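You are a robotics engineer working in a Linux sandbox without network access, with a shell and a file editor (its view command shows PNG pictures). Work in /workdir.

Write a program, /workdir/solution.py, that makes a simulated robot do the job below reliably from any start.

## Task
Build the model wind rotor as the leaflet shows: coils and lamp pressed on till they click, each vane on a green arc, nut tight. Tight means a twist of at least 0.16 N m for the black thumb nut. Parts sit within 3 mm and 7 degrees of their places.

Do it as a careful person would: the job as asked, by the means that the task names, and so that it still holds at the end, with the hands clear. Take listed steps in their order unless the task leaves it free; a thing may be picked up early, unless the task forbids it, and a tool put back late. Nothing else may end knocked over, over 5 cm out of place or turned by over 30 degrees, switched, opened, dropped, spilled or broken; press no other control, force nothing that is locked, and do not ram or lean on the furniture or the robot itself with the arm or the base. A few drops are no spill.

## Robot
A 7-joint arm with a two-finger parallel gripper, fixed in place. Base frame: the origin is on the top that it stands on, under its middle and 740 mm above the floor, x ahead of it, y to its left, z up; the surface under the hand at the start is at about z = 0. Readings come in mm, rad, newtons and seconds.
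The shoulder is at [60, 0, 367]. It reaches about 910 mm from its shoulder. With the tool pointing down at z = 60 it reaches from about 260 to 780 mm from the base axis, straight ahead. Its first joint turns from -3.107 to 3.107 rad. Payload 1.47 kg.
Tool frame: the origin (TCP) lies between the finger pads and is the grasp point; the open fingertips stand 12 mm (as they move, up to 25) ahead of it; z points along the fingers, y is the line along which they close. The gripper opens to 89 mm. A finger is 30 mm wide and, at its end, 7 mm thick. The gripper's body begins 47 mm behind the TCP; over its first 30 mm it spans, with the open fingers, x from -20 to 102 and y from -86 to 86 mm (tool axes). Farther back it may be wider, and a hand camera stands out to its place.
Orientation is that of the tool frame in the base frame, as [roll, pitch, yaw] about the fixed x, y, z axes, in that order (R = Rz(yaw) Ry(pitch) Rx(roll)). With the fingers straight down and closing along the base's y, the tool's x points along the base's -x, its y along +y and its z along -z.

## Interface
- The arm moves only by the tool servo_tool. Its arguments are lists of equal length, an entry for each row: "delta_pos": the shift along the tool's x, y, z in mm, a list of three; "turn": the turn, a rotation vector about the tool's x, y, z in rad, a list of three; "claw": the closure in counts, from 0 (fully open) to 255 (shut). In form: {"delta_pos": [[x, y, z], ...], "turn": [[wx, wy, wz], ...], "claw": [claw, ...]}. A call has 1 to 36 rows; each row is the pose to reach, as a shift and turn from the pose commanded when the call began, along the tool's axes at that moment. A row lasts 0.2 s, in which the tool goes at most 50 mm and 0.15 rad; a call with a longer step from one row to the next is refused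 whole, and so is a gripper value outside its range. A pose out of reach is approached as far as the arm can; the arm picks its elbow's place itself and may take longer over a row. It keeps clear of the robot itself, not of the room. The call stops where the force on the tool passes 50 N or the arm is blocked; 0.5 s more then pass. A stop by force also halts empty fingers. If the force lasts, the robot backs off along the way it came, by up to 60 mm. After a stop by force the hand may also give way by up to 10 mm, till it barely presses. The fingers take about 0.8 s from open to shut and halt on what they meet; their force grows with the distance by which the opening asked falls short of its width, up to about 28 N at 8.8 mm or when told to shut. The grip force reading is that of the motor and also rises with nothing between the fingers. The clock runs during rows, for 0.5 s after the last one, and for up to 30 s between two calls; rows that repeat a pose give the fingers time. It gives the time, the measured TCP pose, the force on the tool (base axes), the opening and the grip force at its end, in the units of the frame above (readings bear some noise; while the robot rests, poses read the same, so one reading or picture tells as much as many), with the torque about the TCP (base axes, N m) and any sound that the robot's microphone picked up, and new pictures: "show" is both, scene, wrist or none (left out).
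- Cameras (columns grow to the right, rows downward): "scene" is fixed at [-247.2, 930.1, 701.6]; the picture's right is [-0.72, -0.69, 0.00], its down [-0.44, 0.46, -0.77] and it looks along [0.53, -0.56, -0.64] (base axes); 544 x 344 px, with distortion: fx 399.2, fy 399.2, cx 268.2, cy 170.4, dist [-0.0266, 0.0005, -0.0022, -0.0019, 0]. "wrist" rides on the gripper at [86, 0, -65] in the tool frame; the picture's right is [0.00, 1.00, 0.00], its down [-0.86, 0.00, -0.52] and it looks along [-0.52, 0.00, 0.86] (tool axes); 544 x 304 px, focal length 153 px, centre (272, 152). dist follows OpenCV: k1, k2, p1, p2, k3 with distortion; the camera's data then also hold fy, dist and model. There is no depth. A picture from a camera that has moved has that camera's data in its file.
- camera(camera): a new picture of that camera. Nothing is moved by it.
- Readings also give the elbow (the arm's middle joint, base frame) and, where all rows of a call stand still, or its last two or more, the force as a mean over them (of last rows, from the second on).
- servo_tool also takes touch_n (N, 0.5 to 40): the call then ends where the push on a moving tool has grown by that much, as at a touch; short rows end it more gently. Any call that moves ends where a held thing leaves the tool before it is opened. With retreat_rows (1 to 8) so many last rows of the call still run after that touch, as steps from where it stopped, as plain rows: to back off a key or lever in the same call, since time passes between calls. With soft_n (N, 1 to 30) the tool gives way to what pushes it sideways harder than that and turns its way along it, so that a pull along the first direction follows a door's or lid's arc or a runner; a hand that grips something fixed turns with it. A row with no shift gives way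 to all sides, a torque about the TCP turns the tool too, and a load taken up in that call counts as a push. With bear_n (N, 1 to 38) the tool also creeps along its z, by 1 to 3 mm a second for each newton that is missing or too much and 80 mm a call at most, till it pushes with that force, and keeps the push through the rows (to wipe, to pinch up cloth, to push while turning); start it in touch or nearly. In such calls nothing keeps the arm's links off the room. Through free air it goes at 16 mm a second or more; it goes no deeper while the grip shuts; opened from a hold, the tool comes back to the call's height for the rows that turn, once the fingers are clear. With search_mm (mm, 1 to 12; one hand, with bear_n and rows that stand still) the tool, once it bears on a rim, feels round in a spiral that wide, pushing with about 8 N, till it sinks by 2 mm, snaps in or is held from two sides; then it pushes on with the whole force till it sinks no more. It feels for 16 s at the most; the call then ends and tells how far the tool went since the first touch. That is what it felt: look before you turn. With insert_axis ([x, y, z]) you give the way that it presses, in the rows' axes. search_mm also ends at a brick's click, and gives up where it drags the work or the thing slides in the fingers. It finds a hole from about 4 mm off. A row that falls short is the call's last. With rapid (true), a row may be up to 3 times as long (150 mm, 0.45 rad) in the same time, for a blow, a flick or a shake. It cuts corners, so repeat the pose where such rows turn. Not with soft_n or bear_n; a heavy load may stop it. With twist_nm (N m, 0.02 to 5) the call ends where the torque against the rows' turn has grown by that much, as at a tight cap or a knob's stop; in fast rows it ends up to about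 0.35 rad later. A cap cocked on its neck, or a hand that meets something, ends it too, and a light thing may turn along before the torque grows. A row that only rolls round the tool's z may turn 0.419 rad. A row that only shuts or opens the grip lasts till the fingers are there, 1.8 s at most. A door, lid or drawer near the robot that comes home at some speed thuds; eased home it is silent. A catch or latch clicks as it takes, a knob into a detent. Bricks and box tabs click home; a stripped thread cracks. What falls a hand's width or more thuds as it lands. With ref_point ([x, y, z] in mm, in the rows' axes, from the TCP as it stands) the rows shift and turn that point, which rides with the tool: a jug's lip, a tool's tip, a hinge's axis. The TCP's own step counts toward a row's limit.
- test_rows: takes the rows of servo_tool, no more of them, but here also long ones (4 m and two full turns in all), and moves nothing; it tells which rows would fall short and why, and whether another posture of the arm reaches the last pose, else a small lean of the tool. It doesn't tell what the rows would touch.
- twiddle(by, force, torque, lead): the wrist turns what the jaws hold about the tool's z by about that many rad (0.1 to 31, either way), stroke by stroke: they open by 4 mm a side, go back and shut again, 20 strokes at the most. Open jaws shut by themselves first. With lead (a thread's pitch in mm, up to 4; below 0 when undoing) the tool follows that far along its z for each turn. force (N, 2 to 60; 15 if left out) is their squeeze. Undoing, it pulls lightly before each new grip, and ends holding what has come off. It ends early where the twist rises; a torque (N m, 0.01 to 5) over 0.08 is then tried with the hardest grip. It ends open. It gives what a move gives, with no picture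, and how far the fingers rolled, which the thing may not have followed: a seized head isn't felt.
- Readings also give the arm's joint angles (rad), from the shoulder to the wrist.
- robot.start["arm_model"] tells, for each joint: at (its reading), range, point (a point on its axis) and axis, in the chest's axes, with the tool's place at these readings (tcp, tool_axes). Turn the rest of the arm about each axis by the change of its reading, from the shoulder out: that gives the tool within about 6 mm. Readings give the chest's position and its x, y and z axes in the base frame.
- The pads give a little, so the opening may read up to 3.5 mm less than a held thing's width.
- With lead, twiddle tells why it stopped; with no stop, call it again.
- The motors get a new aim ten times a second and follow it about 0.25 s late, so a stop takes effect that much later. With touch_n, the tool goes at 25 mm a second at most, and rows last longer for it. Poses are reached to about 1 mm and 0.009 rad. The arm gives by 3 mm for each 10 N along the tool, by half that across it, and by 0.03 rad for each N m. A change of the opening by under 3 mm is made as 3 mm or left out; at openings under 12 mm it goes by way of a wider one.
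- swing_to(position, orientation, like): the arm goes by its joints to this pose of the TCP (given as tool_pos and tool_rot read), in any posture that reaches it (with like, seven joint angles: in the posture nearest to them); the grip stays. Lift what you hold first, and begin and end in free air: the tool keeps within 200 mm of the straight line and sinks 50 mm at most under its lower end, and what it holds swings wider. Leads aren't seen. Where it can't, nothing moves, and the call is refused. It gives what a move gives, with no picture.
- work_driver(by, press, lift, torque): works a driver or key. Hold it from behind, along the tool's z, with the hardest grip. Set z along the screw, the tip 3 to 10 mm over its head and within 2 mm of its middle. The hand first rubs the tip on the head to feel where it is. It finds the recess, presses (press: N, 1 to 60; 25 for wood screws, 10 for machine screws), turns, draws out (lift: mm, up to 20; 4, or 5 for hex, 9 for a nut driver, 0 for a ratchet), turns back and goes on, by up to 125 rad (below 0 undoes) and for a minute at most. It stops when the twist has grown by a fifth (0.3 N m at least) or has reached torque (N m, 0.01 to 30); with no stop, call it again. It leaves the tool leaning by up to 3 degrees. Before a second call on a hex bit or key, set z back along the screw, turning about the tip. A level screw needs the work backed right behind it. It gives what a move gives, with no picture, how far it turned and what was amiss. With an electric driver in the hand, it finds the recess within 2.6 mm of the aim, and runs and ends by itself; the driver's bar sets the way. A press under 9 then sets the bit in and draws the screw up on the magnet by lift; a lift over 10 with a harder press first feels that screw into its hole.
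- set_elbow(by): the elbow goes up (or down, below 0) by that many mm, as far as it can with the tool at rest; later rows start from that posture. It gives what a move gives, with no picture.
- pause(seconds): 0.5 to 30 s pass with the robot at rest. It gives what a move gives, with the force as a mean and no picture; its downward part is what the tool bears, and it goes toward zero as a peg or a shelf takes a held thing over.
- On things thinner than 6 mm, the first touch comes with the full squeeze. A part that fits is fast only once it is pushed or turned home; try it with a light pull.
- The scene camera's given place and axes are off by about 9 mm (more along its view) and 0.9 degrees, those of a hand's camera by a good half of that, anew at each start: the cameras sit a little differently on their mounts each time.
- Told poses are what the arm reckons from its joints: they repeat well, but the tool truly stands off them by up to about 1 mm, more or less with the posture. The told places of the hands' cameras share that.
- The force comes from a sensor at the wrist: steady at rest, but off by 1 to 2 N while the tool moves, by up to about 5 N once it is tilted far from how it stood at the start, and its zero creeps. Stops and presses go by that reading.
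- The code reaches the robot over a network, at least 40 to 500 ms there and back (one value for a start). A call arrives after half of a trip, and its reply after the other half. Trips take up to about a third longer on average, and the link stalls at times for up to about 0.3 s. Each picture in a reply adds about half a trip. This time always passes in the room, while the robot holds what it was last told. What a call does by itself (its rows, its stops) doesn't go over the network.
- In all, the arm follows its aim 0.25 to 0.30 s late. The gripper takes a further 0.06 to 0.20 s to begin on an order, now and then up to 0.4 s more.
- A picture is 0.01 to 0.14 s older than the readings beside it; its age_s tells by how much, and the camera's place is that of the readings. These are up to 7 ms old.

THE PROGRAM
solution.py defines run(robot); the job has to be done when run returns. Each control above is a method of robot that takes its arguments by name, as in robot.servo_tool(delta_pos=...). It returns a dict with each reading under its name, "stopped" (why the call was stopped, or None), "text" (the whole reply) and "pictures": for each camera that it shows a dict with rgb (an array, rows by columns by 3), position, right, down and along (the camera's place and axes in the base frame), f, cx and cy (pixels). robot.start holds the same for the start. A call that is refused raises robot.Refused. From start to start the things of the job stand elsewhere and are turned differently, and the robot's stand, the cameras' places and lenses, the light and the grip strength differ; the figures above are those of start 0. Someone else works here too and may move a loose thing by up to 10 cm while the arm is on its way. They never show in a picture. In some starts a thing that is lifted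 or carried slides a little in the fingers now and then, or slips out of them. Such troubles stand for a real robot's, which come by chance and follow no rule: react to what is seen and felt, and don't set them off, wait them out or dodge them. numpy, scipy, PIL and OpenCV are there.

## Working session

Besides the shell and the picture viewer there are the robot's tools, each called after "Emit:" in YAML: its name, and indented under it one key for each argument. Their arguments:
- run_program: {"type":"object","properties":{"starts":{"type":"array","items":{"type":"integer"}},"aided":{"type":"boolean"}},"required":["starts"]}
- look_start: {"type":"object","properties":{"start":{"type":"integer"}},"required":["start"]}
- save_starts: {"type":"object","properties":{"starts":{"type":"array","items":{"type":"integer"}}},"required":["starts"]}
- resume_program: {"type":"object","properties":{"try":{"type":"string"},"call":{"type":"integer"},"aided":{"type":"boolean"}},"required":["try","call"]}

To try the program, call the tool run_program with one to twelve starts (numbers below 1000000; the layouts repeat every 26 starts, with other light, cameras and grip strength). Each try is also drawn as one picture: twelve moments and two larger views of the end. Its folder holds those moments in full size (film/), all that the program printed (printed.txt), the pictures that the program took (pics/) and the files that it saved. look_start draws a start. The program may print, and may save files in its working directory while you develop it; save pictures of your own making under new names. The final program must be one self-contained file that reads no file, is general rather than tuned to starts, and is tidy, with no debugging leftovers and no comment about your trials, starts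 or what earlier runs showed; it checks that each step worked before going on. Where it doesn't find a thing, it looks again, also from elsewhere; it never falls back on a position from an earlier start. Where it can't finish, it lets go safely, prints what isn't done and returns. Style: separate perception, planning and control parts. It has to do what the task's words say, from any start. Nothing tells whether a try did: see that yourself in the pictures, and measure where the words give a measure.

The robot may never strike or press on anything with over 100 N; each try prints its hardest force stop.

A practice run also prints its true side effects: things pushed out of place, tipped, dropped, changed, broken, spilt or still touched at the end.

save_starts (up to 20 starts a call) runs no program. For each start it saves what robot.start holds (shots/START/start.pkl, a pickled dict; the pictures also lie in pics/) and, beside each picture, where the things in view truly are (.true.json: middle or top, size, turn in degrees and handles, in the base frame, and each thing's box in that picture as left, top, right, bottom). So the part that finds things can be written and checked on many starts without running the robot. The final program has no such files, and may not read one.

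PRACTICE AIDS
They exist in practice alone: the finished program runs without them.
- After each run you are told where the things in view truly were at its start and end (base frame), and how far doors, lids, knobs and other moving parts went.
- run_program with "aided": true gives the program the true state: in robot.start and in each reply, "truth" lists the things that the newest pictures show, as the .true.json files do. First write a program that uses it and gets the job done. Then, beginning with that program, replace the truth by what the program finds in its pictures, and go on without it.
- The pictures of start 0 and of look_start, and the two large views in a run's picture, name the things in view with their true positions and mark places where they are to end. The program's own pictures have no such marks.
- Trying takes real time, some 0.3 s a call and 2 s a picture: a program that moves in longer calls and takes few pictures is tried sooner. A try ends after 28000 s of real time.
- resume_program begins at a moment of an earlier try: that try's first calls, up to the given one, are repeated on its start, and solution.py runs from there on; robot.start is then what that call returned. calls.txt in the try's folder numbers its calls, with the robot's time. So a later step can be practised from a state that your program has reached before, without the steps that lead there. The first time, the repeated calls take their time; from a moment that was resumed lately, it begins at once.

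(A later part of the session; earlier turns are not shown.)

```bash
cd /workdir && cat src/f_task.py
```

```text
# ======================================================================================
# The job
# ======================================================================================

SEATS = {BEARING: 22, DISC: 43, WHITE_PLATE: 51, TUBE: 71, GREEN_PLATE: 143, COLLAR: 161, NUT: 170}
ORDER = [LAMP, COIL, BEARING, DISC, WHITE_PLATE, TUBE, VANE, GREEN_PLATE, COLLAR, NUT]
ATTEMPTS, SURE_COST = 12, 1.3
THREAD_START, PITCH, NUT_STROKE, TWIST = 8, 1.25, 2.0, 0.23  # mm above the nut's seat, mm, rad, N m


class Job(Worker):
    """The leaflet's steps."""

    tight = False

    @property
    def base(self):
        return self.scene.all(BASE)[0]

    # ---- finding the parts

    def map_table(self, views, wanted):
        scene = Scene()
        take_stock(views, scene, FURNITURE)
        if len(scene.all(*FURNITURE)) < len(FURNITURE):
            raise Setback("the base and the boards weren't found")
        vane_board, disc_board = scene.all(VANE_BOARD) + scene.all(DISC_BOARD)
        if vane_board.pose[:3, 0] @ disc_board.pose[:3, 0] < 0:
            disc_board.pose = disc_board.pose @ spin(EZ * math.pi)
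        leaflet = find_leaflet(views, scene)
        scene.things += [leaflet, Thing(BACKDROP, leaflet.pose)]
        take_stock(views, scene, wanted)
        self.scene = scene

    def survey(self):
        """Finds everything on the table, and how the camera truly sits on the hand."""
        DBG.tag = 'sweep'  #DBG
        views = [self.view()] + self.sweep()
        take_white(views, [self.scene.stand])
        self.map_table(views, [GREEN_PLATE, WHITE_PLATE])
        marks, screens = self.scene.all(GREEN_PLATE, WHITE_PLATE, BASE), self.scene.all(STAND, LEAFLET)
        fit(marks, views, FLAT, (6, 5, 4, 3, 2), screens, calibrate=True)
        self.map_table(views, KIT)
        DBG.say('stock', self.camera.error, DBG.stock[-8:])  #DBG
        if not self.scene.all(GREEN_PLATE):
            raise Setback("the green plate wasn't found")
        DBG.tag = 'green'  #DBG
        plate = self.scene.all(GREEN_PLATE)[0]
        close = self.look(plate.top, 110, 1, -20) + self.look(plate.top, 50, 3)
        if not calibrate(plate, best_views(plate, views, screens, 5), close, self.scene.screens(plate)):
            raise Setback("the views of the green plate don't agree")
        DBG.tag = 'base'  #DBG
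        self.map_table(views, KIT)
        close = self.look(at_height(self.base.middle, 80), 150, 3)
        fit([self.base], close, FLAT, (5, 4, 3, 2, 1.5), screens)
        face_base(self.base, close)
        if credit(self.base, close, screens) < 0.35:
            raise Setback("the views of the base don't agree")
        for thing in self.scene.all(*KIT):
            self.scene.rest(thing)
        DBG.say('base', place_of(self.base.pose), yaw_of(self.base.pose) / DEG, credit(self.base, close), DBG.error(self.base))  #DBG
        if not any(self.inspect(tube) for tube in self.scene.all(TUBE)):
            self.last_seen[TUBE] = self.scene.all(DISC_BOARD)[0].middle
            self.locate(TUBE, self.on_shaft(TUBE))

    def locate(self, shape, goal):
        """Looks for a missing part: where it was last seen, over the whole table, and closely round the furniture."""
        places = [self.last_seen[shape]] if shape in self.last_seen else []
        refuted = []
        for place in places + [None] + [thing.middle for thing in self.scene.all(*FURNITURE)]:
            if len(self.scene.all(shape)) + bool(self.load and self.load.shape is shape) >= KIT.count(shape):
                break
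            DBG.tag = 'again'  #DBG
            views = self.sweep() if place is None else self.look(at_height(place, 10), 160, 3, 40)
            for thing in candidates(views, self.scene, shape, goal)[:3]:
                if sum(norm(thing.middle - point) < 12 for point in refuted) < 2:
                    self.scene.things.append(thing)
                    if self.inspect(thing):
                        return [thing]
                    refuted.append(thing.middle)
        return self.scene.loose(shape)

    def refresh(self, point):
        """Looks again at what is round a point and in the hand, and corrects what is known of it."""
        scene = self.scene
        DBG.tag = 'refresh'  #DBG
        views = self.look(at_height(point, 10), 160, 2, 40)
        for board in scene.all(VANE_BOARD, DISC_BOARD):
            if apart(board.middle, point) < board.shape.size + 120:
                self.follow(board, views)
        if apart(self.base.middle, point) < BASE.size + 120 and not self.refit(self.base, self.base, views):
            self.check_base()
        for rotor in scene.built(WHITE_PLATE) or scene.built(DISC):
            if apart(rotor.middle, point) < 190:
                scene.shift(rotor, rotor_turn([rotor] + scene.built(VANE), views, scene.built(TUBE, GREEN_PLATE)))
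                self.refit(rotor, rotor, views)
        if self.load:
            self.load.pose = self.load.as_taken
            self.check_load(views, True)
        else:
            self.check_round(point, 150, views)

    def uncover(self, shape):
        """Takes up a vane under which a small part may lie hidden, and tells whether one could be taken."""
        def room_under(vane):
            return vane.middle[2] + 10 * vane.pose[2, 1] - self.scene.floor(vane.middle)

        for vane in sorted(self.scene.loose(VANE), key=room_under, reverse=True):
            if shape.size < 30 and not vane.upright and self.pick_to_move([vane]):
                self.last_seen[shape] = vane.middle
                return True
        return False

    # ---- getting a part into the hand

    def pick(self, things, grips, goal, most_skew, most_cost=math.inf):
        """Takes whichever of the things is best brought to the goal, and tells whether one could be taken."""
        things = list(things)
        while things:
            options = grasps(self.scene, things, grips, goal, most_skew, most_cost)
            best = next(options, None)
            if not best:
                return False
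            thing = best.thing
            if not thing.views:
                if not self.inspect(thing):
                    self.locate(things[0].shape, goal)
                    raise Surprise("a part was not where it had been")
                continue
            same = (grasp for grasp in options if grasp.thing is thing)
            if any(self.take(grasp, goal) for grasp in itertools.chain([best], itertools.islice(same, 4))):
                return True
            things.remove(thing)
        return False

    def fetch(self, shape, goal):
        """Takes up a part for the goal; if it can't be brought there as it lies, it is first stood up or moved."""
        for _ in range(9):
            if self.load and self.load.goal.anchor is not goal.anchor:
                self.put(self.load.goal)
            if not self.load:
                self.get_at(shape, goal)
            if self.load and self.load.goal.anchor is goal.anchor:
                return
        raise Setback(f"the {shape.name} didn't get into the hand the right way")

    def get_at(self, shape, goal):
        """Takes up a part of this shape, or does something that helps to."""
        def picked():
            things = self.scene.loose(shape)
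            return things and (self.pick(things, GRIPS[shape], goal, 13) or self.pick_to_move(things, goal))

        if not self.scene.loose(shape) and not self.locate(shape, goal):
            if not self.uncover(shape):
                raise Setback(f"the {shape.name} wasn't found")
        elif not picked():
            looks = [self.inspect(thing) for thing in self.scene.loose(shape) if thing in self.scene.things and not thing.views]
            if all(looks) and not (looks and picked() or self.make_room(self.scene.loose(shape))):
                raise Setback(f"the {shape.name} can't be taken")

    def pick_to_move(self, things, goal=None):
        """Takes one of the things to move it, with a sure grip if there is one, and tells whether one could be taken."""
        return any(self.pick(*detour, most_cost) for most_cost in (SURE_COST, math.inf) for detour in detours(self.scene, things, goal))

    def make_room(self, things):
        """Takes up a neighbour of the things to put it aside, or slides one of them; tells whether that could be done."""
        gaps = {other: min(thing.gap(other, 70) for thing in things) for other in self.scene.loose(*KIT) if other not in things}
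        low = [thing for thing in things if thing.top[2] - thing.points[:, 2].min() < 45 and not self.scene.covers(thing)]
        return (any(self.pick_to_move([other]) for other in sorted(gaps, key=gaps.get) if gaps[other] < 70)
                or any(self.pull(thing) for thing in sorted(low, key=lambda thing: remoteness(thing.middle))))

    def set_down(self, failures=0):
        """Stands the load on a free place; failing that, lays it there or lets it go as low as it gets."""
        held = Thing(self.load.shape, self.arm.pose @ self.load.pose)
        ways = detours(self.scene, [held, Thing(held.shape, lying_poses(held.shape)[0])])
        for _, _, goal, _ in itertools.islice(ways, failures, None):
            if any(goal.ranked(self.scene, self.load, self.arm.holds + PLAY)):
                return self.put(goal)
        spot = place_of(free_spots(self.scene, held.middle)[0])
        any(self.go(pose) for pose in itertools.islice(viewpoints(spot, 110, 0, self.arm.joints), 5))
        self.arm.feel(shifted(self.arm.aim, -EZ * self.arm.aim[2, 3]), 3)
        return self.release(self.arm.pose @ self.load.pose)

    def recover(self, setback, failures):
        """Gets the hand free after a setback, and finds out how things stand."""
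        arm, spot = self.arm, place_of(self.arm.pose)
        dropped = self.load if not arm.holds else None
        if dropped:
            self.load, self.last_seen[dropped.shape] = None, spot
            arm.open_to(GRIPS[dropped.shape][0].width + PLAY)
        elif not isinstance(setback, Surprise):
            self.scene.mishaps.append(arm.pose)
        self.back_off()
        self.refresh(spot)
        if self.load and failures > 1:
            self.set_down(failures - 2 + (self.load.grip in CHORD_GRIPS))
        if dropped:
            self.locate(dropped.shape, dropped.goal)

    # ---- the steps

    def clear_site(self):
        """Moves aside the parts that could no longer be taken once the rotor stands."""
        if self.load:
            self.set_down()
        for thing in self.scene.loose(TUBE, VANE, COLLAR, NUT):
            later = Scene()
            later.things = self.scene.all(TABLE, STAND, BACKDROP, *FURNITURE) + [Thing(ROTOR, self.base.pose)]
            if apart(thing.middle, self.base.middle) < 260 and thing in self.scene.things:
                if not any(any(grasps(later, *detour)) for detour in detours(later, [thing])) and self.pick_to_move([thing]):
                    self.put(self.load.goal)

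    def install(self, shape, goal):
        """Brings a part to the goal, unless one has come down there already, and returns it."""
        for thing in self.scene.loose(shape) if not self.load else ():
            if goal.seat_of(thing) is not None and (thing.views or self.inspect(thing)) and goal.seat_of(thing) is not None:
                return thing
        self.fetch(shape, goal)
        return self.put(goal)

    def goal_for(self, shape):
        if shape in (LAMP, COIL):
            return self.on_pin(([LAMP_PIN] + COIL_PINS)[len(self.scene.built(LAMP, COIL))])
        return self.on_arcs() if shape is VANE else self.on_shaft(shape)

    def on_pin(self, pin):
        return Goal(self.base, [make_pose(pin) @ turn for turn in turns(24)], PIN_TOP - BASE_TOP, 6)

    def on_shaft(self, shape):
        below = {WHITE_PLATE: DISC, GREEN_PLATE: WHITE_PLATE, COLLAR: GREEN_PLATE, NUT: GREEN_PLATE}.get(shape)
        anchor = self.scene.built(below)[0] if below else self.base
        seats = [make_pose(EZ * (SEATS[shape] - anchor.pose[2, 3])) @ turn for turn in turns(4 if shape in (WHITE_PLATE, GREEN_PLATE) else 24)]
        return Goal(anchor, seats, SHAFT_TOP - SEATS[shape], 15 if shape is BEARING else 0)

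    def on_arcs(self):
        plate = self.scene.built(WHITE_PLATE)[0]
        seats = [turn @ make_pose((SLOT, 0, PLATE + VANE_END)) for turn in turns(4)]
        free = [seat for seat in seats if all(apart(place_of(plate.pose @ seat), vane.middle) > 20 for vane in self.scene.built(VANE))]
        return Goal(plate, free, PIN_LENGTH)

    def review(self, part, goal):
        """Looks where the goal's anchor is now, with the part that was put on it, and returns the views."""
        seat = inverse(goal.anchor.pose) @ part.pose
        views = self.check_base()
        self.refit(goal.anchor, goal.anchor, views)
        part.pose = goal.anchor.pose @ seat
        return views

    def clip_on(self, shape, goal):
        part = self.install(shape, goal)
        if not self.arm.clicks:
            self.review(part, goal)
            self.press(part)
        part.carrier, self.arm.clicks = goal.anchor, 0

    def stack(self, shape, goal):
        """Puts a part on the rotor, and looks whether it has come to sit in its place."""
        part, scene = self.install(shape, goal), self.scene
        views, others = self.review(part, goal), scene.screens(part)
        seen = Thing(shape, part.pose)
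        fit([seen], views, [0.5, 0.5, 10, 1e-4, 1e-4, 0.5], (5, 4, 3, 2, 1.5), others)
        DBG.note(thing=seen.pose, shape=shape.name)  #DBG
        DBG.say('review', credit(seen, views, others), seen.middle - part.middle, wrap(yaw_of(seen.pose) - yaw_of(part.pose)) / DEG, DBG.error(part))  #DBG
        if credit(seen, views, others) < 0.3 or goal.seat_of(seen) is None:
            part.pose, part.views = seen.pose, []
            raise Setback(f"the {shape.name} doesn't sit in its place")
        part.pose, part.carrier = make_pose(at_height(place_of(seen.pose), goal.seat_of(seen)[2, 3]), seen.pose), goal.anchor
        if shape is VANE:
            self.check_round(self.base.middle, 80, views, part)

    def start_nut(self, shape, goal):
        """Turns the nut onto its thread under a light press, and tries it with a light pull."""
        arm = self.arm
        self.fetch(shape, goal)
        target = self.bring(goal)
        for share in 0.5, 1:
            arm.roll(share * (-NUT_STROKE - arm.joints[6]))
        self.hover(make_pose(place_of(target), arm.pose @ self.load.pose), goal.rise + 4)
        self.enter(target, THREAD_START, 3.5)
        for _ in range(2):
            arm.roll(NUT_STROKE, bear_n=5, twist_nm=0.15)
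        pose = arm.pose @ self.load.pose
        arm.feel(shifted(arm.pose, EZ * 5), 3, 8)
        DBG.say('started', place_of(pose) - place_of(target), self.height_over(target), arm.force, arm.joints[6])  #DBG
        if self.height_over(pose) > 2.5:
            raise Setback("the nut didn't take the thread")
        self.release(pose, 0).carrier = goal.anchor

    def tighten(self):
        """Spins the nut down till it takes the twist."""
        arm, nut, grip = self.arm, self.scene.built(NUT)[0], GRIPS[NUT][0]
        arm.claw = None
        arm.open_to(grip.width + PLAY)
        options = sorted(all_grasps(nut, [grip], 0), key=lambda grasp: difference(arm.pose, grasp.pose)[1])
        grasp = next((grasp for grasp in options if posture(grasp.pose) is not None and self.go(grasp.above(25))), None)
        if not grasp or not arm.feel(grasp.pose, 3):
            raise Setback("the fingers didn't get round the nut")
        for _ in range(6):
            arm.act("twiddle", by=13, force=15, torque=TWIST, lead=PITCH)
            stop, rolled = arm.reply["stopped"] or "", arm.reply["fingers rolled"]
            way = max(0, nut.pose[2, 3] - SEATS[NUT] - PITCH * rolled / (2 * math.pi))
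            nut.pose = flat_pose(at_height(nut.middle, SEATS[NUT] + way))
            DBG.say('twiddled', way, place_of(arm.pose @ inverse(grip.pose)), arm.force, arm.opening)  #DBG
            self.tight = "torque asked" in stop and way < 3
            if self.tight:
                return self.rise_from(nut)
            if stop or not arm.feel(make_pose(place_of(grasp.pose), arm.pose), 3):
                break
        raise Setback("the nut didn't run down its thread and get tight")

    def turn_rotor(self, goal):
        """Turns the rotor by one of its vanes, if the free arcs are hard to reach as it stands."""
        arm, disc = self.arm, self.scene.built(DISC)[0]
        for grasp, angle in itertools.islice(turnings(self.scene, goal), 5):
            if self.seize(grasp):
                start = arm.pose
                arm.follow([turned(start, EZ * part, disc.middle) for part in np.linspace(0, angle, 13)[1:]], 25, touch_n=8)
                DBG.say('turned', angle / DEG, rotvec(arm.pose @ inverse(start))[2] / DEG, arm.force)  #DBG
                self.scene.shift(disc, turned(np.eye(4), EZ * rotvec(arm.pose @ inverse(start))[2], disc.middle))
                arm.open_to(grasp.opening)
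                self.rise_from(grasp.thing)
                self.refresh(disc.middle)
                return

    def lacking(self):
        """The parts that are still to be built in, in the leaflet's order."""
        return [shape for shape in ORDER for _ in range(KIT.count(shape) - len(self.scene.built(shape)))]

    def add_next(self):
        shape = self.lacking()[0]
        if shape is VANE and not self.load:
            self.turn_rotor(self.on_arcs())
        {LAMP: self.clip_on, COIL: self.clip_on, NUT: self.start_nut}.get(shape, self.stack)(shape, self.goal_for(shape))

    def build(self):
        if DBG.restore(self): self.survey = self.clear_site = lambda: 0  #DBG
        DBG.checkpoint(self, -1, 'survey')  #DBG
        self.persist(self.survey)
        DBG.checkpoint(self, 0, 'clear')  #DBG
        self.persist(self.clear_site)
        if DBG.trial: return DBG.trial(self)  #DBG
        for _ in range(2 * len(KIT)):
            if self.lacking():
                DBG.checkpoint(self, 17 - len(self.lacking()), self.lacking()[0].name)  #DBG
                self.persist(self.add_next)
        if not self.lacking():
            self.persist(self.tighten)

    def withdraw(self):
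        """Puts down what the hand still holds, and raises it."""
        if self.load:
            self.set_down()
        if not any(self.go(arm_chain(high_posture(self.arm.joints, radius))[1]) for radius in (300, 380, 460)):
            self.back_off()

    def persist(self, work):
        """Does a piece of work, and tries again after setbacks."""
        setback, failures = None, 0
        for _ in range(ATTEMPTS):
            try:
                if setback and self.scene.all(BASE):
                    self.recover(setback, failures)
                work()
                self.scene.mishaps.clear()
                return
            except (Setback, self.arm.robot.Refused) as error:
                DBG.say('SETBACK', error)  #DBG
                setback, failures = error, failures + 1 if self.arm.holds else 0
        raise Setback(setback)


def run(robot):
    job = Job(robot)
    for work in job.build, functools.partial(job.persist, job.withdraw):
        try:
            work()
        except Setback as setback:
            print("Giving up:", setback)
        finally: DBG.checkpoint(job, 17, 'end'); DBG.save()  #DBG
    lacking = ", ".join(shape.name for shape in job.lacking())
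    print(f"Not built in: {lacking}." if lacking else "The rotor is built." if job.tight else "The nut isn't tight.")
```

```bash
cd /workdir && cat src/c_search.py
```

```text
# ======================================================================================
# Perception: finding things in a chart of the table
# ======================================================================================

def band(inner, outer, x0=0.0):
    return lambda x, y: (np.hypot(x - x0, y) >= inner) & (np.hypot(x - x0, y) < outer)


def patch(half_x, y0, y1):
    return lambda x, y: (abs(x) < half_x) & (y > y0) & (y < y1)


def border(half_x, half_y, inner, outer):
    return lambda x, y: abs(np.maximum(abs(x) - half_x, abs(y) - half_y) - (inner + outer) / 2) < (outer - inner) / 2


class Pattern:
    """How a thing looks from above at height z: regions that have a tone and regions that lack one."""

    def __init__(self, z, size, period, has, lacks):
        self.z, self.size, self.has, self.lacks = z, size, has, lacks
        self.cell = 2 if size < 35 else 4 if size < 100 else 8
        self.yaws = np.arange(0, period, min(0.4, 1.5 * self.cell / size)) if period else [0.0]

    def kernel(self, region, yaw):
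        count = math.ceil(self.size / self.cell) * 2 + 1
        x, y = np.meshgrid(*[(shares(3 * count) - 0.5) * count * self.cell] * 2)
        inside = region(x * math.cos(yaw) + y * math.sin(yaw), y * math.cos(yaw) - x * math.sin(yaw))
        return (inside.reshape(count, 3, count, 3).sum((1, 3)) / inside.sum()).astype(np.float32)

    def match(self, maps):
        """For each cell of the tones' maps, the pattern's best score and the yaw that gives it."""
        scores, yaws = 0, 0
        for yaw in self.yaws:
            means = np.array([cv2.filter2D(maps[tone], -1, self.kernel(region, yaw), borderType=cv2.BORDER_CONSTANT)
                              for tone, region in self.has + self.lacks])
            score = means[:len(self.has)].prod(0) * (1 - means[len(self.has):]).prod(0)
            scores, yaws = np.maximum(score, scores), np.where(score > scores, yaw, yaws)
        return scores, yaws


class Chart:
    """The tones of the table from above, merged from several views, in cells of 2 mm."""

    def __init__(self, views, low, high, screens=()):
        self.views, self.screens, self.layers = views, screens, {}
        self.low = np.array(low[:2], float)
        self.counts = np.ceil((np.array(high[:2]) - self.low) / 8).astype(int) * 4

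    def grid(self, z, cell):
        x, y = (self.low[k] + (np.arange(self.counts[k] * 2 // cell) + 0.5) * cell for k in (0, 1))
        return np.stack(np.broadcast_arrays(x[None], y[:, None], z), -1)

    def layer(self, z):
        if z not in self.layers:
            coarse, fine = self.grid(z, 8), self.grid(z, 2)
            total, weights = np.zeros(fine.shape[:2] + (len(TONES),), np.float32), np.full(fine.shape[:2], 1e-9)
            for view in self.views:
                steep = unit(view.eye - coarse)[..., 2]
                seen = steep > 0.4
                seen[seen] = view.shows(coarse[seen], self.screens)
                weight = cv2.resize(ndimage.binary_erosion(seen, border_value=1) * steep ** (6 if z < 40 else 1), None, fx=4, fy=4)
                used = weight > 0
                uv = view.project(fine[used])
                total[used] += np.hstack([sample(some, uv) for some in np.dsplit(view.tones, 3)]) * weight[used, None]
                weights += weight
            self.layers[z] = (total / weights[..., None]).clip(0, 1).astype(np.float32)
        return self.layers[z]

    def find(self, pattern, count, known=()):
        """The likeliest places of the pattern outside the known things, as (score, flat pose)."""
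        grid, maps, found = self.grid(0, pattern.cell), {}, []
        free = np.ones(grid.shape[:2], np.uint8)
        for thing in known:
            corners = (thing.points[:, :2] - self.low) / pattern.cell
            cv2.fillConvexPoly(free, cv2.convexHull(corners.astype(np.int32)), 0)
        for tone, _ in pattern.has + pattern.lacks:
            layer = self.layer(pattern.z)[..., TONES.index(tone)]
            maps[tone] = cv2.resize(layer, free.shape[::-1], interpolation=cv2.INTER_AREA) * free
        for turn in range(count):
            if turn == 0 or pattern.cell > 2:
                scores, yaws = pattern.match(maps)
            scores *= free
            best = np.unravel_index(scores.argmax(), scores.shape)
            found.append((scores[best], flat_pose(grid[best], yaws[best])))
            local = carry(inverse(found[-1][1]), grid)
            free[norm(local) < 18] = 0
            tone, region = pattern.has[0]
            maps[tone][ndimage.binary_dilation(region(local[..., 0], local[..., 1]), iterations=2)] *= 0.3
        return [(score, pose) for score, pose in found if score > 0.04]


def board_pattern(bare):
    return Pattern(12, 235, math.pi, [("wood", border(135, 155, -18, -2))] + [("wood", border(135, 155, -bare, -2))] * 2,
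                   [("wood", border(135, 155, 2, 18))] * 2)


def round_pattern(z, inner, outer, *tones):
    around = band(outer + 3, outer * 1.2 + 7)
    return Pattern(z, outer * 1.2 + 7, 0, [(tone, band(inner, outer - 1)) for tone in tones] + [("ground", around)],
                   [(tones[0], around)])


def lying_vane(z, half_length):
    return Pattern(z, 62, math.pi, [("green", patch(half_length, -19, 19))] * 2, [("green", border(43, 21, 4, 12))])


LYING_LAMP = Pattern(21, 26, 2 * math.pi, [("yellow", band(0, 8, 7)), ("white", band(0, 8, -9))],
                     [("yellow", band(20, 26)), ("white", band(20, 26))])
LYING_VANE = lying_vane(21, 42)
DARK_RING, YELLOW_RING = round_pattern(21, 0, 13.5, "dark", "spot"), round_pattern(21, 0, 11, "yellow")
PATTERNS = {GREEN_PLATE: round_pattern(12, 0, 72, "green"), WHITE_PLATE: round_pattern(12, 20, 72, "white"),
            DISC: Pattern(12, 70, 0, [("dark", band(0, 26)), ("dark", band(45, 52)), ("ground", band(55, 68))], [("ground", band(0, 50))]),
            BASE: Pattern(21, 150, math.pi, [("slate", border(100, 75, -30, -2)), ("ground", border(100, 75, 3, 18))], []),
            COLLAR: round_pattern(12, 4, 11, "red"),
            TUBE: Pattern(75, 18, 0, [("spot", band(0, 8)), ("ground", band(11, 17))], [("ground", band(0, 7)), ("spot", band(11, 17))]),
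            COIL: DARK_RING, NUT: DARK_RING, BEARING: YELLOW_RING, LAMP: YELLOW_RING,
            VANE_BOARD: board_pattern(135), DISC_BOARD: board_pattern(18)}
LYING_PATTERNS = {VANE: LYING_VANE, LAMP: LYING_LAMP}
FALLEN_PATTERNS = {plate: Pattern(28, 100, 0, [(tone, band(18, plate.radius - 8))] * 2, [(tone, band(plate.radius + 8, plate.radius + 25))])
                   for plate, tone in ((GREEN_PLATE, "green"), (WHITE_PLATE, "white"), (DISC, "dark"))}

# Turns about a shape's own axis that a pattern cannot tell apart.
QUARTER = np.arange(0, 90, 15) * DEG
LOOKALIKE_TURNS = {BASE: (0, math.pi), VANE_BOARD: (0, math.pi), VANE: np.arange(8) * math.pi / 4,
                   GREEN_PLATE: QUARTER, WHITE_PLATE: QUARTER, DISC: QUARTER}

# The share of a part in some tone at which it is ruled out, and at which it is fully believed.
TINTS = {VANE: ("green", 0.02, 0.09), GREEN_PLATE: ("green", 0.2, 0.5), COLLAR: ("red", 0.1, 0.4), NUT: ("dark", 0.1, 0.4),
         LAMP: ("yellow", 0.1, 0.3), BEARING: ("yellow", 0.1, 0.3), COIL: ("green", 0.25, 0.1), TUBE: ("green", 0.9, 0.6)}
LYING_VANE_TINT = "green", 0.5, 0.97
TABLE_COLOUR = np.array([0.454, 0.5, 0.507])  # as a share of white


def best_views(thing, views, screens, count=3):
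    points = carry(thing.pose, thing.shape.points[::1 + len(thing.shape.points) // 30])
    points = points[points[:, 2] < points[:, 2].min() + 100]
    worth = [view.shows(points, screens).mean() ** 2 / norm(view.eye - points.mean(0)) ** 2 for view in views]
    return [views[k] for k in np.argsort(worth)[::-1][:count] if worth[k] >= 0.25 * max(worth)]


def credit(thing, views, others=()):
    """How well the views bear the thing's edges and its colour out, from 0 to 1."""
    score = np.mean([agreement(thing, view, others) for view in views]) * ramp(thing.points[:, 2].min(), -13, -3)
    if thing.shape in TINTS:
        tone, none, full = LYING_VANE_TINT if thing.shape is VANE and not thing.upright else TINTS[thing.shape]
        points = carry(thing.pose, thing.shape.core)
        found = [sample(view.tones[..., TONES.index(tone)], view.project(points[view.shows(points, others)])) for view in views]
        score *= ramp(np.concatenate(found + [[0]]).clip(0, 1).mean(), none, full)
    return score


def face_base(base, views):
    """Turns the base round if the lamp's pin and its label show at the opposite corner."""
    corner = np.array([(x, y, BASE_TOP) for x in range(34, 88) for y in range(-69, -48)])
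    base.pose = max((base.pose @ turn for turn in turns(2)),
                    key=lambda pose: np.median([sample(view.rgb, view.project(carry(pose, corner))).std(0).sum() for view in views]))


def settle(shape, poses, views, give, others=(), reach=4):
    """Fits the shape from each of the poses and their lookalikes, and returns the best (credit, thing)."""
    trials = [Thing(shape, turned(pose, pose[:3, 2] * turn, carry(pose, shape.middle)))
              for pose in poses for turn in LOOKALIKE_TURNS.get(shape, [0])]
    for thing in trials:
        fit([thing], views, give, np.geomspace(reach, 2, 4), others)
    best = max(trials, key=lambda thing: credit(thing, views, others))
    fit([best], views, give, (2, 1.5), others)
    return credit(best, views, others), best


def track(group, views, span):
    """The motion of the group's first thing, if it is seen to have slid by up to span with the rest on it; else None."""
    def moved(motion):
        return [Thing(thing.shape, motion @ thing.pose) for thing in group]

    def score(motion):
        thing, *riders = moved(motion)
        return credit(thing, views, riders)

    def likeliest(angle):
        turn = turned(np.eye(4), EZ * angle, group[0].middle)
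        thing, *riders = moved(turn)
        thing, *riders = moved(shifted(turn, shifts[sum(view.match(thing, shifts, riders) for view in views).argmax()]))
        fit([thing], views, FLAT, (4, 3, 2, 1.5), riders)
        return thing.pose @ inverse(group[0].pose)

    before = score(np.eye(4))
    if before > 0.55:
        return None
    shifts = np.array([(x, y, 0) for x, y in itertools.product(np.arange(-span, span, 2.5), repeat=2) if math.hypot(x, y) < span])
    motion = max(map(likeliest, (shares(group[0].shape.size / 10) - 0.5) * 0.5), key=score)
    DBG.say('track', group[0].shape.name, before, score(motion), moved(motion)[0].middle - group[0].middle, DBG.error(moved(motion)[0]))  #DBG
    return motion if score(motion) > max(0.45, before + 0.15) else None


def fallen_plate(thing, views, others):
    """The (credit, thing) of a plate that may have come down on other things and lie tilted."""
    rims = [Thing(RIMS[thing.shape], shifted(turned(thing.pose, lean / 80, thing.middle), EZ * height))
            for height in (0, 20, 45) for lean in SIDESTEPS[:9]]
    for rim in rims:
        fit([rim], views, FREE * [1, 1, 3, 1, 1, 1], (20, 14, 10, 7, 5, 3, 2), others)
    return settle(thing.shape, [max(rims, key=lambda rim: credit(rim, views, others)).pose], views, FREE, others)


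def close_fit(thing, views, others):
    """The (credit, thing) that close views show at a thing's place; one that stands is level unless they show otherwise."""
    shape, foot = thing.shape, thing.points[:, 2].min()
    if thing.upright:
        level = turned(thing.pose, np.cross(thing.pose[:3, 2], EZ) * np.sign(thing.pose[2, 2]), thing.middle)
        foot = Thing(shape, level).points[:, 2].min()
        floors = (0, BOARD_TOP) if foot < BOARD_TOP + 3 and shape is not VANE else [foot]
        trials = [(settle(shape, [shifted(level, EZ * (z - foot))], views, FLAT, others, 8), z) for z in floors]
        (score, seen), _ = max(trials, key=lambda trial: trial[0][0] - 0.02 * abs(trial[1] - foot))
    else:
        score, seen = settle(shape, [thing.pose], views, FREE, others, 8)
    if thing.upright or score < 0.68:
        poses = [seen.pose] + [shifted(thing.pose, aside / 4) for aside in SIDESTEPS[1:9] if not thing.upright]
        if 0.25 < score < 0.6:
            poses += [shifted(seen.pose, unit(seen.middle - view.eye) * depth) for view in views for depth in (-16, -8, 8, 16)]
        if shape.radius < 16 and score < 0.5:
            under = at_height(seen.middle, foot)
            poses += [shifted(turn @ lying_poses(shape)[0], under) for turn in turns(12)] + [make_pose(under)]
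        loose_score, loose = fallen_plate(thing, views, others) if shape in RIMS else settle(shape, poses, views, FREE, others, 8)
        if loose_score > score + (0.15 if thing.upright else 0.03) and loose.points[:, 2].min() > -6:
            return loose_score, loose
    return score, seen


def held_vane(load, view):
    """The (agreement, pose) of a vane that is held by its posts and may have rolled or be the other way round."""
    def trial(flip, roll, tip, slide):
        pose = turned(load.pose @ flat_pose(EZ * slide, (flip + roll) * DEG), EY * tip * DEG, EZ * 18)
        seen = Thing(VANE, view.tool @ pose)
        fit([seen], [view], [0.4, 4, 4, 0.08, 0.004, 0.12], (4, 3, 2, 1.5), frame=axes_from(seen.pose[:3, 2], view.tool[:3, 1]))
        return agreement(seen, view) - 0.02 * np.count_nonzero([flip, roll, tip, slide]), seen.pose @ spin(EZ * flip * DEG)

    guesses = itertools.product((0, 180), (0, 12, -12), ((0, 0), (6, 0), (-6, 0), (0, 7), (0, -7)))
    score, pose = max((trial(flip, roll, *slip) for flip, roll, slip in guesses), key=lambda found: found[0])
    return score, pose @ make_pose(unit(carry(inverse(pose), view.eye)) * [2, 2, -2])  # blur thins the posts, as distance does


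def held_pose(load, views, others, may_tip):
    """The pose of a load in the tool's frame; it may have slid downward and tipped between the pads."""
    def score(pose, view):
        seen = Thing(load.shape, view.tool @ pose)
        frame = axes_from(seen.middle - view.eye, view.tool[:3, 1])
        fit([seen], [view], [0.5, 0.3, 3, 0.002, 0.002, 0.002], (2, 1.5, 1.5), others, frame=frame)
        return agreement(seen, view, others)

    def trial(slide, tip):
        pose = turned(shifted(load.pose, -tool[2, :3] * slide), EY * tip * DEG, EZ * 18)
        return np.mean([score(pose, view) for view in views]) - 0.07 * (bool(slide) + bool(tip)) - 0.004 * (slide + abs(tip)), pose

    def twisted(pose, twist):
        plate = Thing(load.shape, pose @ spin(EZ * twist * DEG))
        fit([plate], views[:1], [2, 2, 2, 0.03, 0.03, 0.03], (3, 2, 1.5), others)
        return plate

    tool = views[0].tool
    trials = [trial(slide, tip) for slide in range(0, 13, 2) for tip in ((0, 4, -4, 8, -8) if may_tip else [0])]
    best, pose = max(trials, key=lambda found: found[0])
    seen = Thing(load.shape, tool @ (pose if best > 0.3 else load.pose))
    if load.shape in SLABS:
        seen = max((twisted(seen.pose, twist) for twist in range(-12, 13, 3) if load.shape is GREEN_PLATE or not twist),
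                   key=lambda plate: agreement(plate, views[0], others) - 0.1 * difference(plate.pose, seen.pose)[1])
    elif load.shape is VANE and may_tip and best < 0.4:
        seen.pose = max(held_vane(load, views[0]), (max(0.43, best + 0.15), seen.pose), key=lambda found: found[0])[1]
    DBG.note(load=inverse(tool) @ seen.pose, shape=load.shape.name)  #DBG
    off = inverse(tool @ load.pose) @ seen.pose; DBG.say('load', [int(100 * t) for t in (trials[0][0], best, 0, 0)], carry(off, load.shape.middle) - load.shape.middle, rotvec(off) / DEG, DBG.error(Thing(load.shape, views[-1].tool @ inverse(tool) @ seen.pose)))  #DBG
    return inverse(tool) @ seen.pose


def rotor_turn(things, views, others):
    """The turn about the first thing's axis that lays all the things best on the views."""
    def motion(angle):
        return turned(np.eye(4), EZ * angle, things[0].middle)

    def score(angle):
        return sum(credit(Thing(thing.shape, motion(angle) @ thing.pose), views, others) for thing in things) - 0.02 * abs(angle)

    return motion(max(np.arange(-180, 180, 2) * DEG, key=score))


def search(chart, scene, shapes, lying=False):
    """Finds things of these shapes, which share a pattern, as far as they are there."""
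    pattern = (LYING_PATTERNS if lying else PATTERNS)[shapes[0]]
    boards = scene.all(VANE_BOARD, DISC_BOARD)
    known = [thing for thing in scene.things if thing.shape not in (TABLE, BACKDROP) and thing not in boards]
    spare = 0 if pattern is LYING_VANE else {2: 7, 4: 2, 8: 1}[pattern.cell]
    table = []
    for likeness, spot in chart.find(pattern, len(shapes) + spare, boards if shapes[0] in (VANE_BOARD, DISC_BOARD) else known):
        if pattern.cell < 8:
            spot = shifted(spot, EZ * scene.floor(place_of(spot)))
            likeness /= 1 + (min([apart(board.middle, place_of(spot)) for board in boards] or [0]) / 380) ** 6
        row = {}
        for shape in set(shapes):
            pose = spot @ lying_poses(shape)[0] if lying else spot
            views = best_views(Thing(shape, pose), chart.views, chart.screens)
            score, thing = settle(shape, [pose], views, FREE if lying else FLAT, chart.screens)
            row[shape] = score * likeness ** 0.5, thing
        table.append([row[shape] for shape in shapes])
    scores = np.array([[score for score, _ in row] for row in table]).reshape(-1, len(shapes))
    chosen = [table[i][j] for i, j in zip(*linear_sum_assignment(scores, maximize=True))]
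    DBG.found = sorted(scores.max(1), reverse=True)  #DBG
    return [thing for score, thing in chosen if score > 0.1]


def scan(views, scene, shape, goal):
    """The likeliest poses of a part by its outline alone: on its way into the goal, or at rest anywhere in sight."""
    def best(pose, shifts):
        thing = Thing(shape, pose)
        near = sorted(views, key=lambda view: norm(view.project(thing.middle) - view.centre * [1, 0.7]))[:2]
        scores = np.mean([view.match(thing, shifts, [scene.stand]) for view in near], 0)
        return scores.max(), Thing(shape, shifted(pose, shifts[scores.argmax()]))

    rests = [] if shape is VANE else [np.eye(4)]
    if shape.radius < 16:
        count = 48 if shape is TUBE else 16
        rests += [turn @ lying_poses(shape)[0] for turn in turns(count)[:count if shape is LAMP else count // 2]]
    hits = [best(goal.anchor.pose @ seat, np.outer(np.arange(0, goal.rise + 2, 2), EZ)) for seat in goal.seats[:8]]
    cells = np.array([(x, y, 0) for x in range(-24, 25, 2) for y in range(-24, 25, 2)])
    for x, y in itertools.product(*(range(low, high, 50) for low, high in zip(*WORKSPACE))):
        if any(apart(view.eye, (x, y)) < 0.9 * view.eye[2] for view in views):
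            shifts = cells + np.outer(scene.floor(cells + (x, y, 0)), EZ)
            hits += [best(shifted(rest, (x, y, 0)), shifts) for rest in rests]
    hits = (thing for _, thing in sorted(hits, key=lambda hit: -hit[0]) if not scene.is_taken(thing))
    return [settle(shape, [thing.pose], best_views(thing, views, [scene.stand]), FLAT, scene.screens(thing), 3)[1]
            for thing in itertools.islice(hits, 12)]


def strays(views, scene):
    """The likeliest poses of a vane that stands in a holder, lies on other things or leans on them."""
    screens = scene.all(STAND, LEAFLET, VANE, GREEN_PLATE)
    chart = Chart(views, *WORKSPACE, screens)
    found = [Thing(VANE, board.pose @ seat) for board in scene.all(VANE_BOARD) for seat in HOLDER_SEATS]
    for vane in found:
        fit([vane], best_views(vane, views, screens), FLAT, (5, 3, 2), screens)
    for z in 20, 38, 55, 72:
        for _, spot in chart.find(lying_vane(z, 36), 1):
            poses = [shifted(spot, EZ * (z - 5)) @ spin(EY * (slope + math.pi / 2)) @ make_pose(-VANE.middle) for slope in (0, 0.45, -0.45)]
            found.append(settle(VANE, poses, best_views(Thing(VANE, poses[0]), views, screens), FREE, screens, 6)[1])
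    return found


def candidates(views, scene, shape, goal):
    """Where a part that is missing may be, the likeliest first."""
    chart, found = Chart(views, *WORKSPACE, scene.all(STAND, LEAFLET)), scan(views, scene, shape, goal)
    for lying, patterns in enumerate((PATTERNS, LYING_PATTERNS)):
        found += search(chart, scene, [shape], lying) if shape in patterns else []
    found += strays(views, scene) if shape is VANE else []
    for _, spot in chart.find(FALLEN_PATTERNS[shape], 3) if shape in RIMS else ():
        plate = Thing(shape, spot)
        found.append(fallen_plate(plate, best_views(plate, views, chart.screens), scene.screens(plate))[1])
    scores = {thing: credit(thing, best_views(thing, views, chart.screens), scene.screens(thing))
              for thing in found if not scene.is_taken(thing)}
    found = [thing for thing in sorted(scores, key=scores.get, reverse=True) if scores[thing] > 0.2]
    DBG.say('candidates', *['%s%s %.2f' % (np.round(t.middle).astype(int), 'U' * int(t.upright), scores[t]) for t in found[:4]])  #DBG
    return [thing for k, thing in enumerate(found) if all(norm(thing.middle - other.middle) > 12 for other in found[:k])]


def find_leaflet(views, scene):
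    """Finds the leaflet, which stands behind the gap between the boards and parallel to them."""
    boards = scene.all(VANE_BOARD, DISC_BOARD)
    gap = np.mean([place_of(board.pose) for board in boards], 0)
    bench = flat_pose(gap, yaw_of(boards[0].pose) + math.pi * ((gap - SHOULDER) @ boards[0].pose[:3, 1] < 0))
    poses = [bench @ make_pose((x, y, 0)) for x in range(-100, 101, 20) for y in range(150, 231, 10)]
    views = best_views(Thing(LEAFLET, poses[len(poses) // 2]), views, [scene.stand])
    return settle(LEAFLET, poses, views, FLAT * [1, 1, 1, 1, 1, 0.02], [scene.stand])[1]


def take_white(views, screens):
    """Sets the camera's white by the white plate, which is the brightest big disc on a darker ground."""
    grid = Chart(views, *WORKSPACE).grid(12, 8)
    colours = np.zeros(grid.shape)
    nearest = np.full(grid.shape[:2], math.inf)
    for view in views:
        closer = (apart(grid, view.eye) < nearest) & view.shows(grid.reshape(-1, 3), screens).reshape(nearest.shape)
        colours[closer], nearest[closer] = sample(view.rgb, view.project(grid[closer])), apart(grid[closer], view.eye)
    pattern, light = Pattern(12, 100, 0, [], []), colours.min(-1)
    inside, around = (pattern.kernel(region, 0) > 0 for region in (band(24, 66), band(78, 94)))
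    score = ndimage.percentile_filter(light, 25, footprint=inside) - ndimage.percentile_filter(light, 75, footprint=around)
    distance = apart(grid, grid[np.unravel_index(score.argmax(), score.shape)])
    white = np.median(colours[distance < 62], 0)
    if white.max() > 228:  # an overexposed plate loses its hue, which the table then has to give
        guesses = colours[distance < 450].clip(1) / TABLE_COLOUR
        misfit = np.log(guesses / white)
        hue = np.median(guesses[(np.ptp(misfit, axis=1) < 0.25) & (abs(misfit.mean(1)) < 0.45)], 0)
        white = hue * (white / hue).max()
    views[0].camera.white = white


def calibrate(plate, far, close, screens):
    """Finds how the camera sits on the hand from views of a plate, and tells whether they all agree."""
    camera, trials = far[0].camera, []
    rough = camera.error
    for shift in SIDESTEPS[:9]:
        camera.error, seen = rough + np.append(0.2 * shift @ camera.mount[:3, :3], np.zeros(3)), Thing(plate.shape, plate.pose)
        fit([seen], far, FLAT, (6, 4, 2), screens)
        fit([seen], far + close, FLAT, (10, 8, 6, 4, 3, 2, 1.5), screens, calibrate=True)
        trials.append(([agreement(seen, view, screens) for view in close], camera.error, seen.pose))
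    scores, camera.error, plate.pose = max(trials, key=lambda trial: min(trial[0]))
    camera.clarity = np.clip(camera.clarity * np.mean(scores) / 0.78, 0.7, 1.05)
    DBG.say('calibrated', camera.error[:3], camera.error[3:] / DEG, np.array(scores) * 100, [int(100 * min(t[0])) for t in trials])  #DBG
    return min(scores) > 0.75 * max(scores) > 0.3


def take_stock(views, scene, wanted):
    """Adds to the scene what it lacks of the wanted shapes, as far as the views show it."""
    chart = None
    for shapes, lying in SEARCH_ORDER:
        lacking = [shape for shape in shapes for _ in range(wanted.count(shape) - len(scene.all(shape)))]
        if lacking:
            if chart is None or chart.screens != scene.all(STAND, LEAFLET):
                chart = Chart(views, *WORKSPACE, scene.all(STAND, LEAFLET))
            scene.things += search(chart, scene, lacking, lying)
            DBG.stock.append((shapes[0].name[:3], [int(100 * x) for x in DBG.found]))  #DBG


WORKSPACE = (-400, -850), (950, 850)
SEARCH_ORDER = [((VANE_BOARD,), False), ((DISC_BOARD,), False), ((BASE,), False),
                ((GREEN_PLATE,), False), ((WHITE_PLATE,), False), ((DISC,), False),
                ((VANE,), True), ((LAMP,), True), ((LAMP, BEARING), False), ((COIL, NUT), False),
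                ((COLLAR,), False), ((TUBE,), False)]
```

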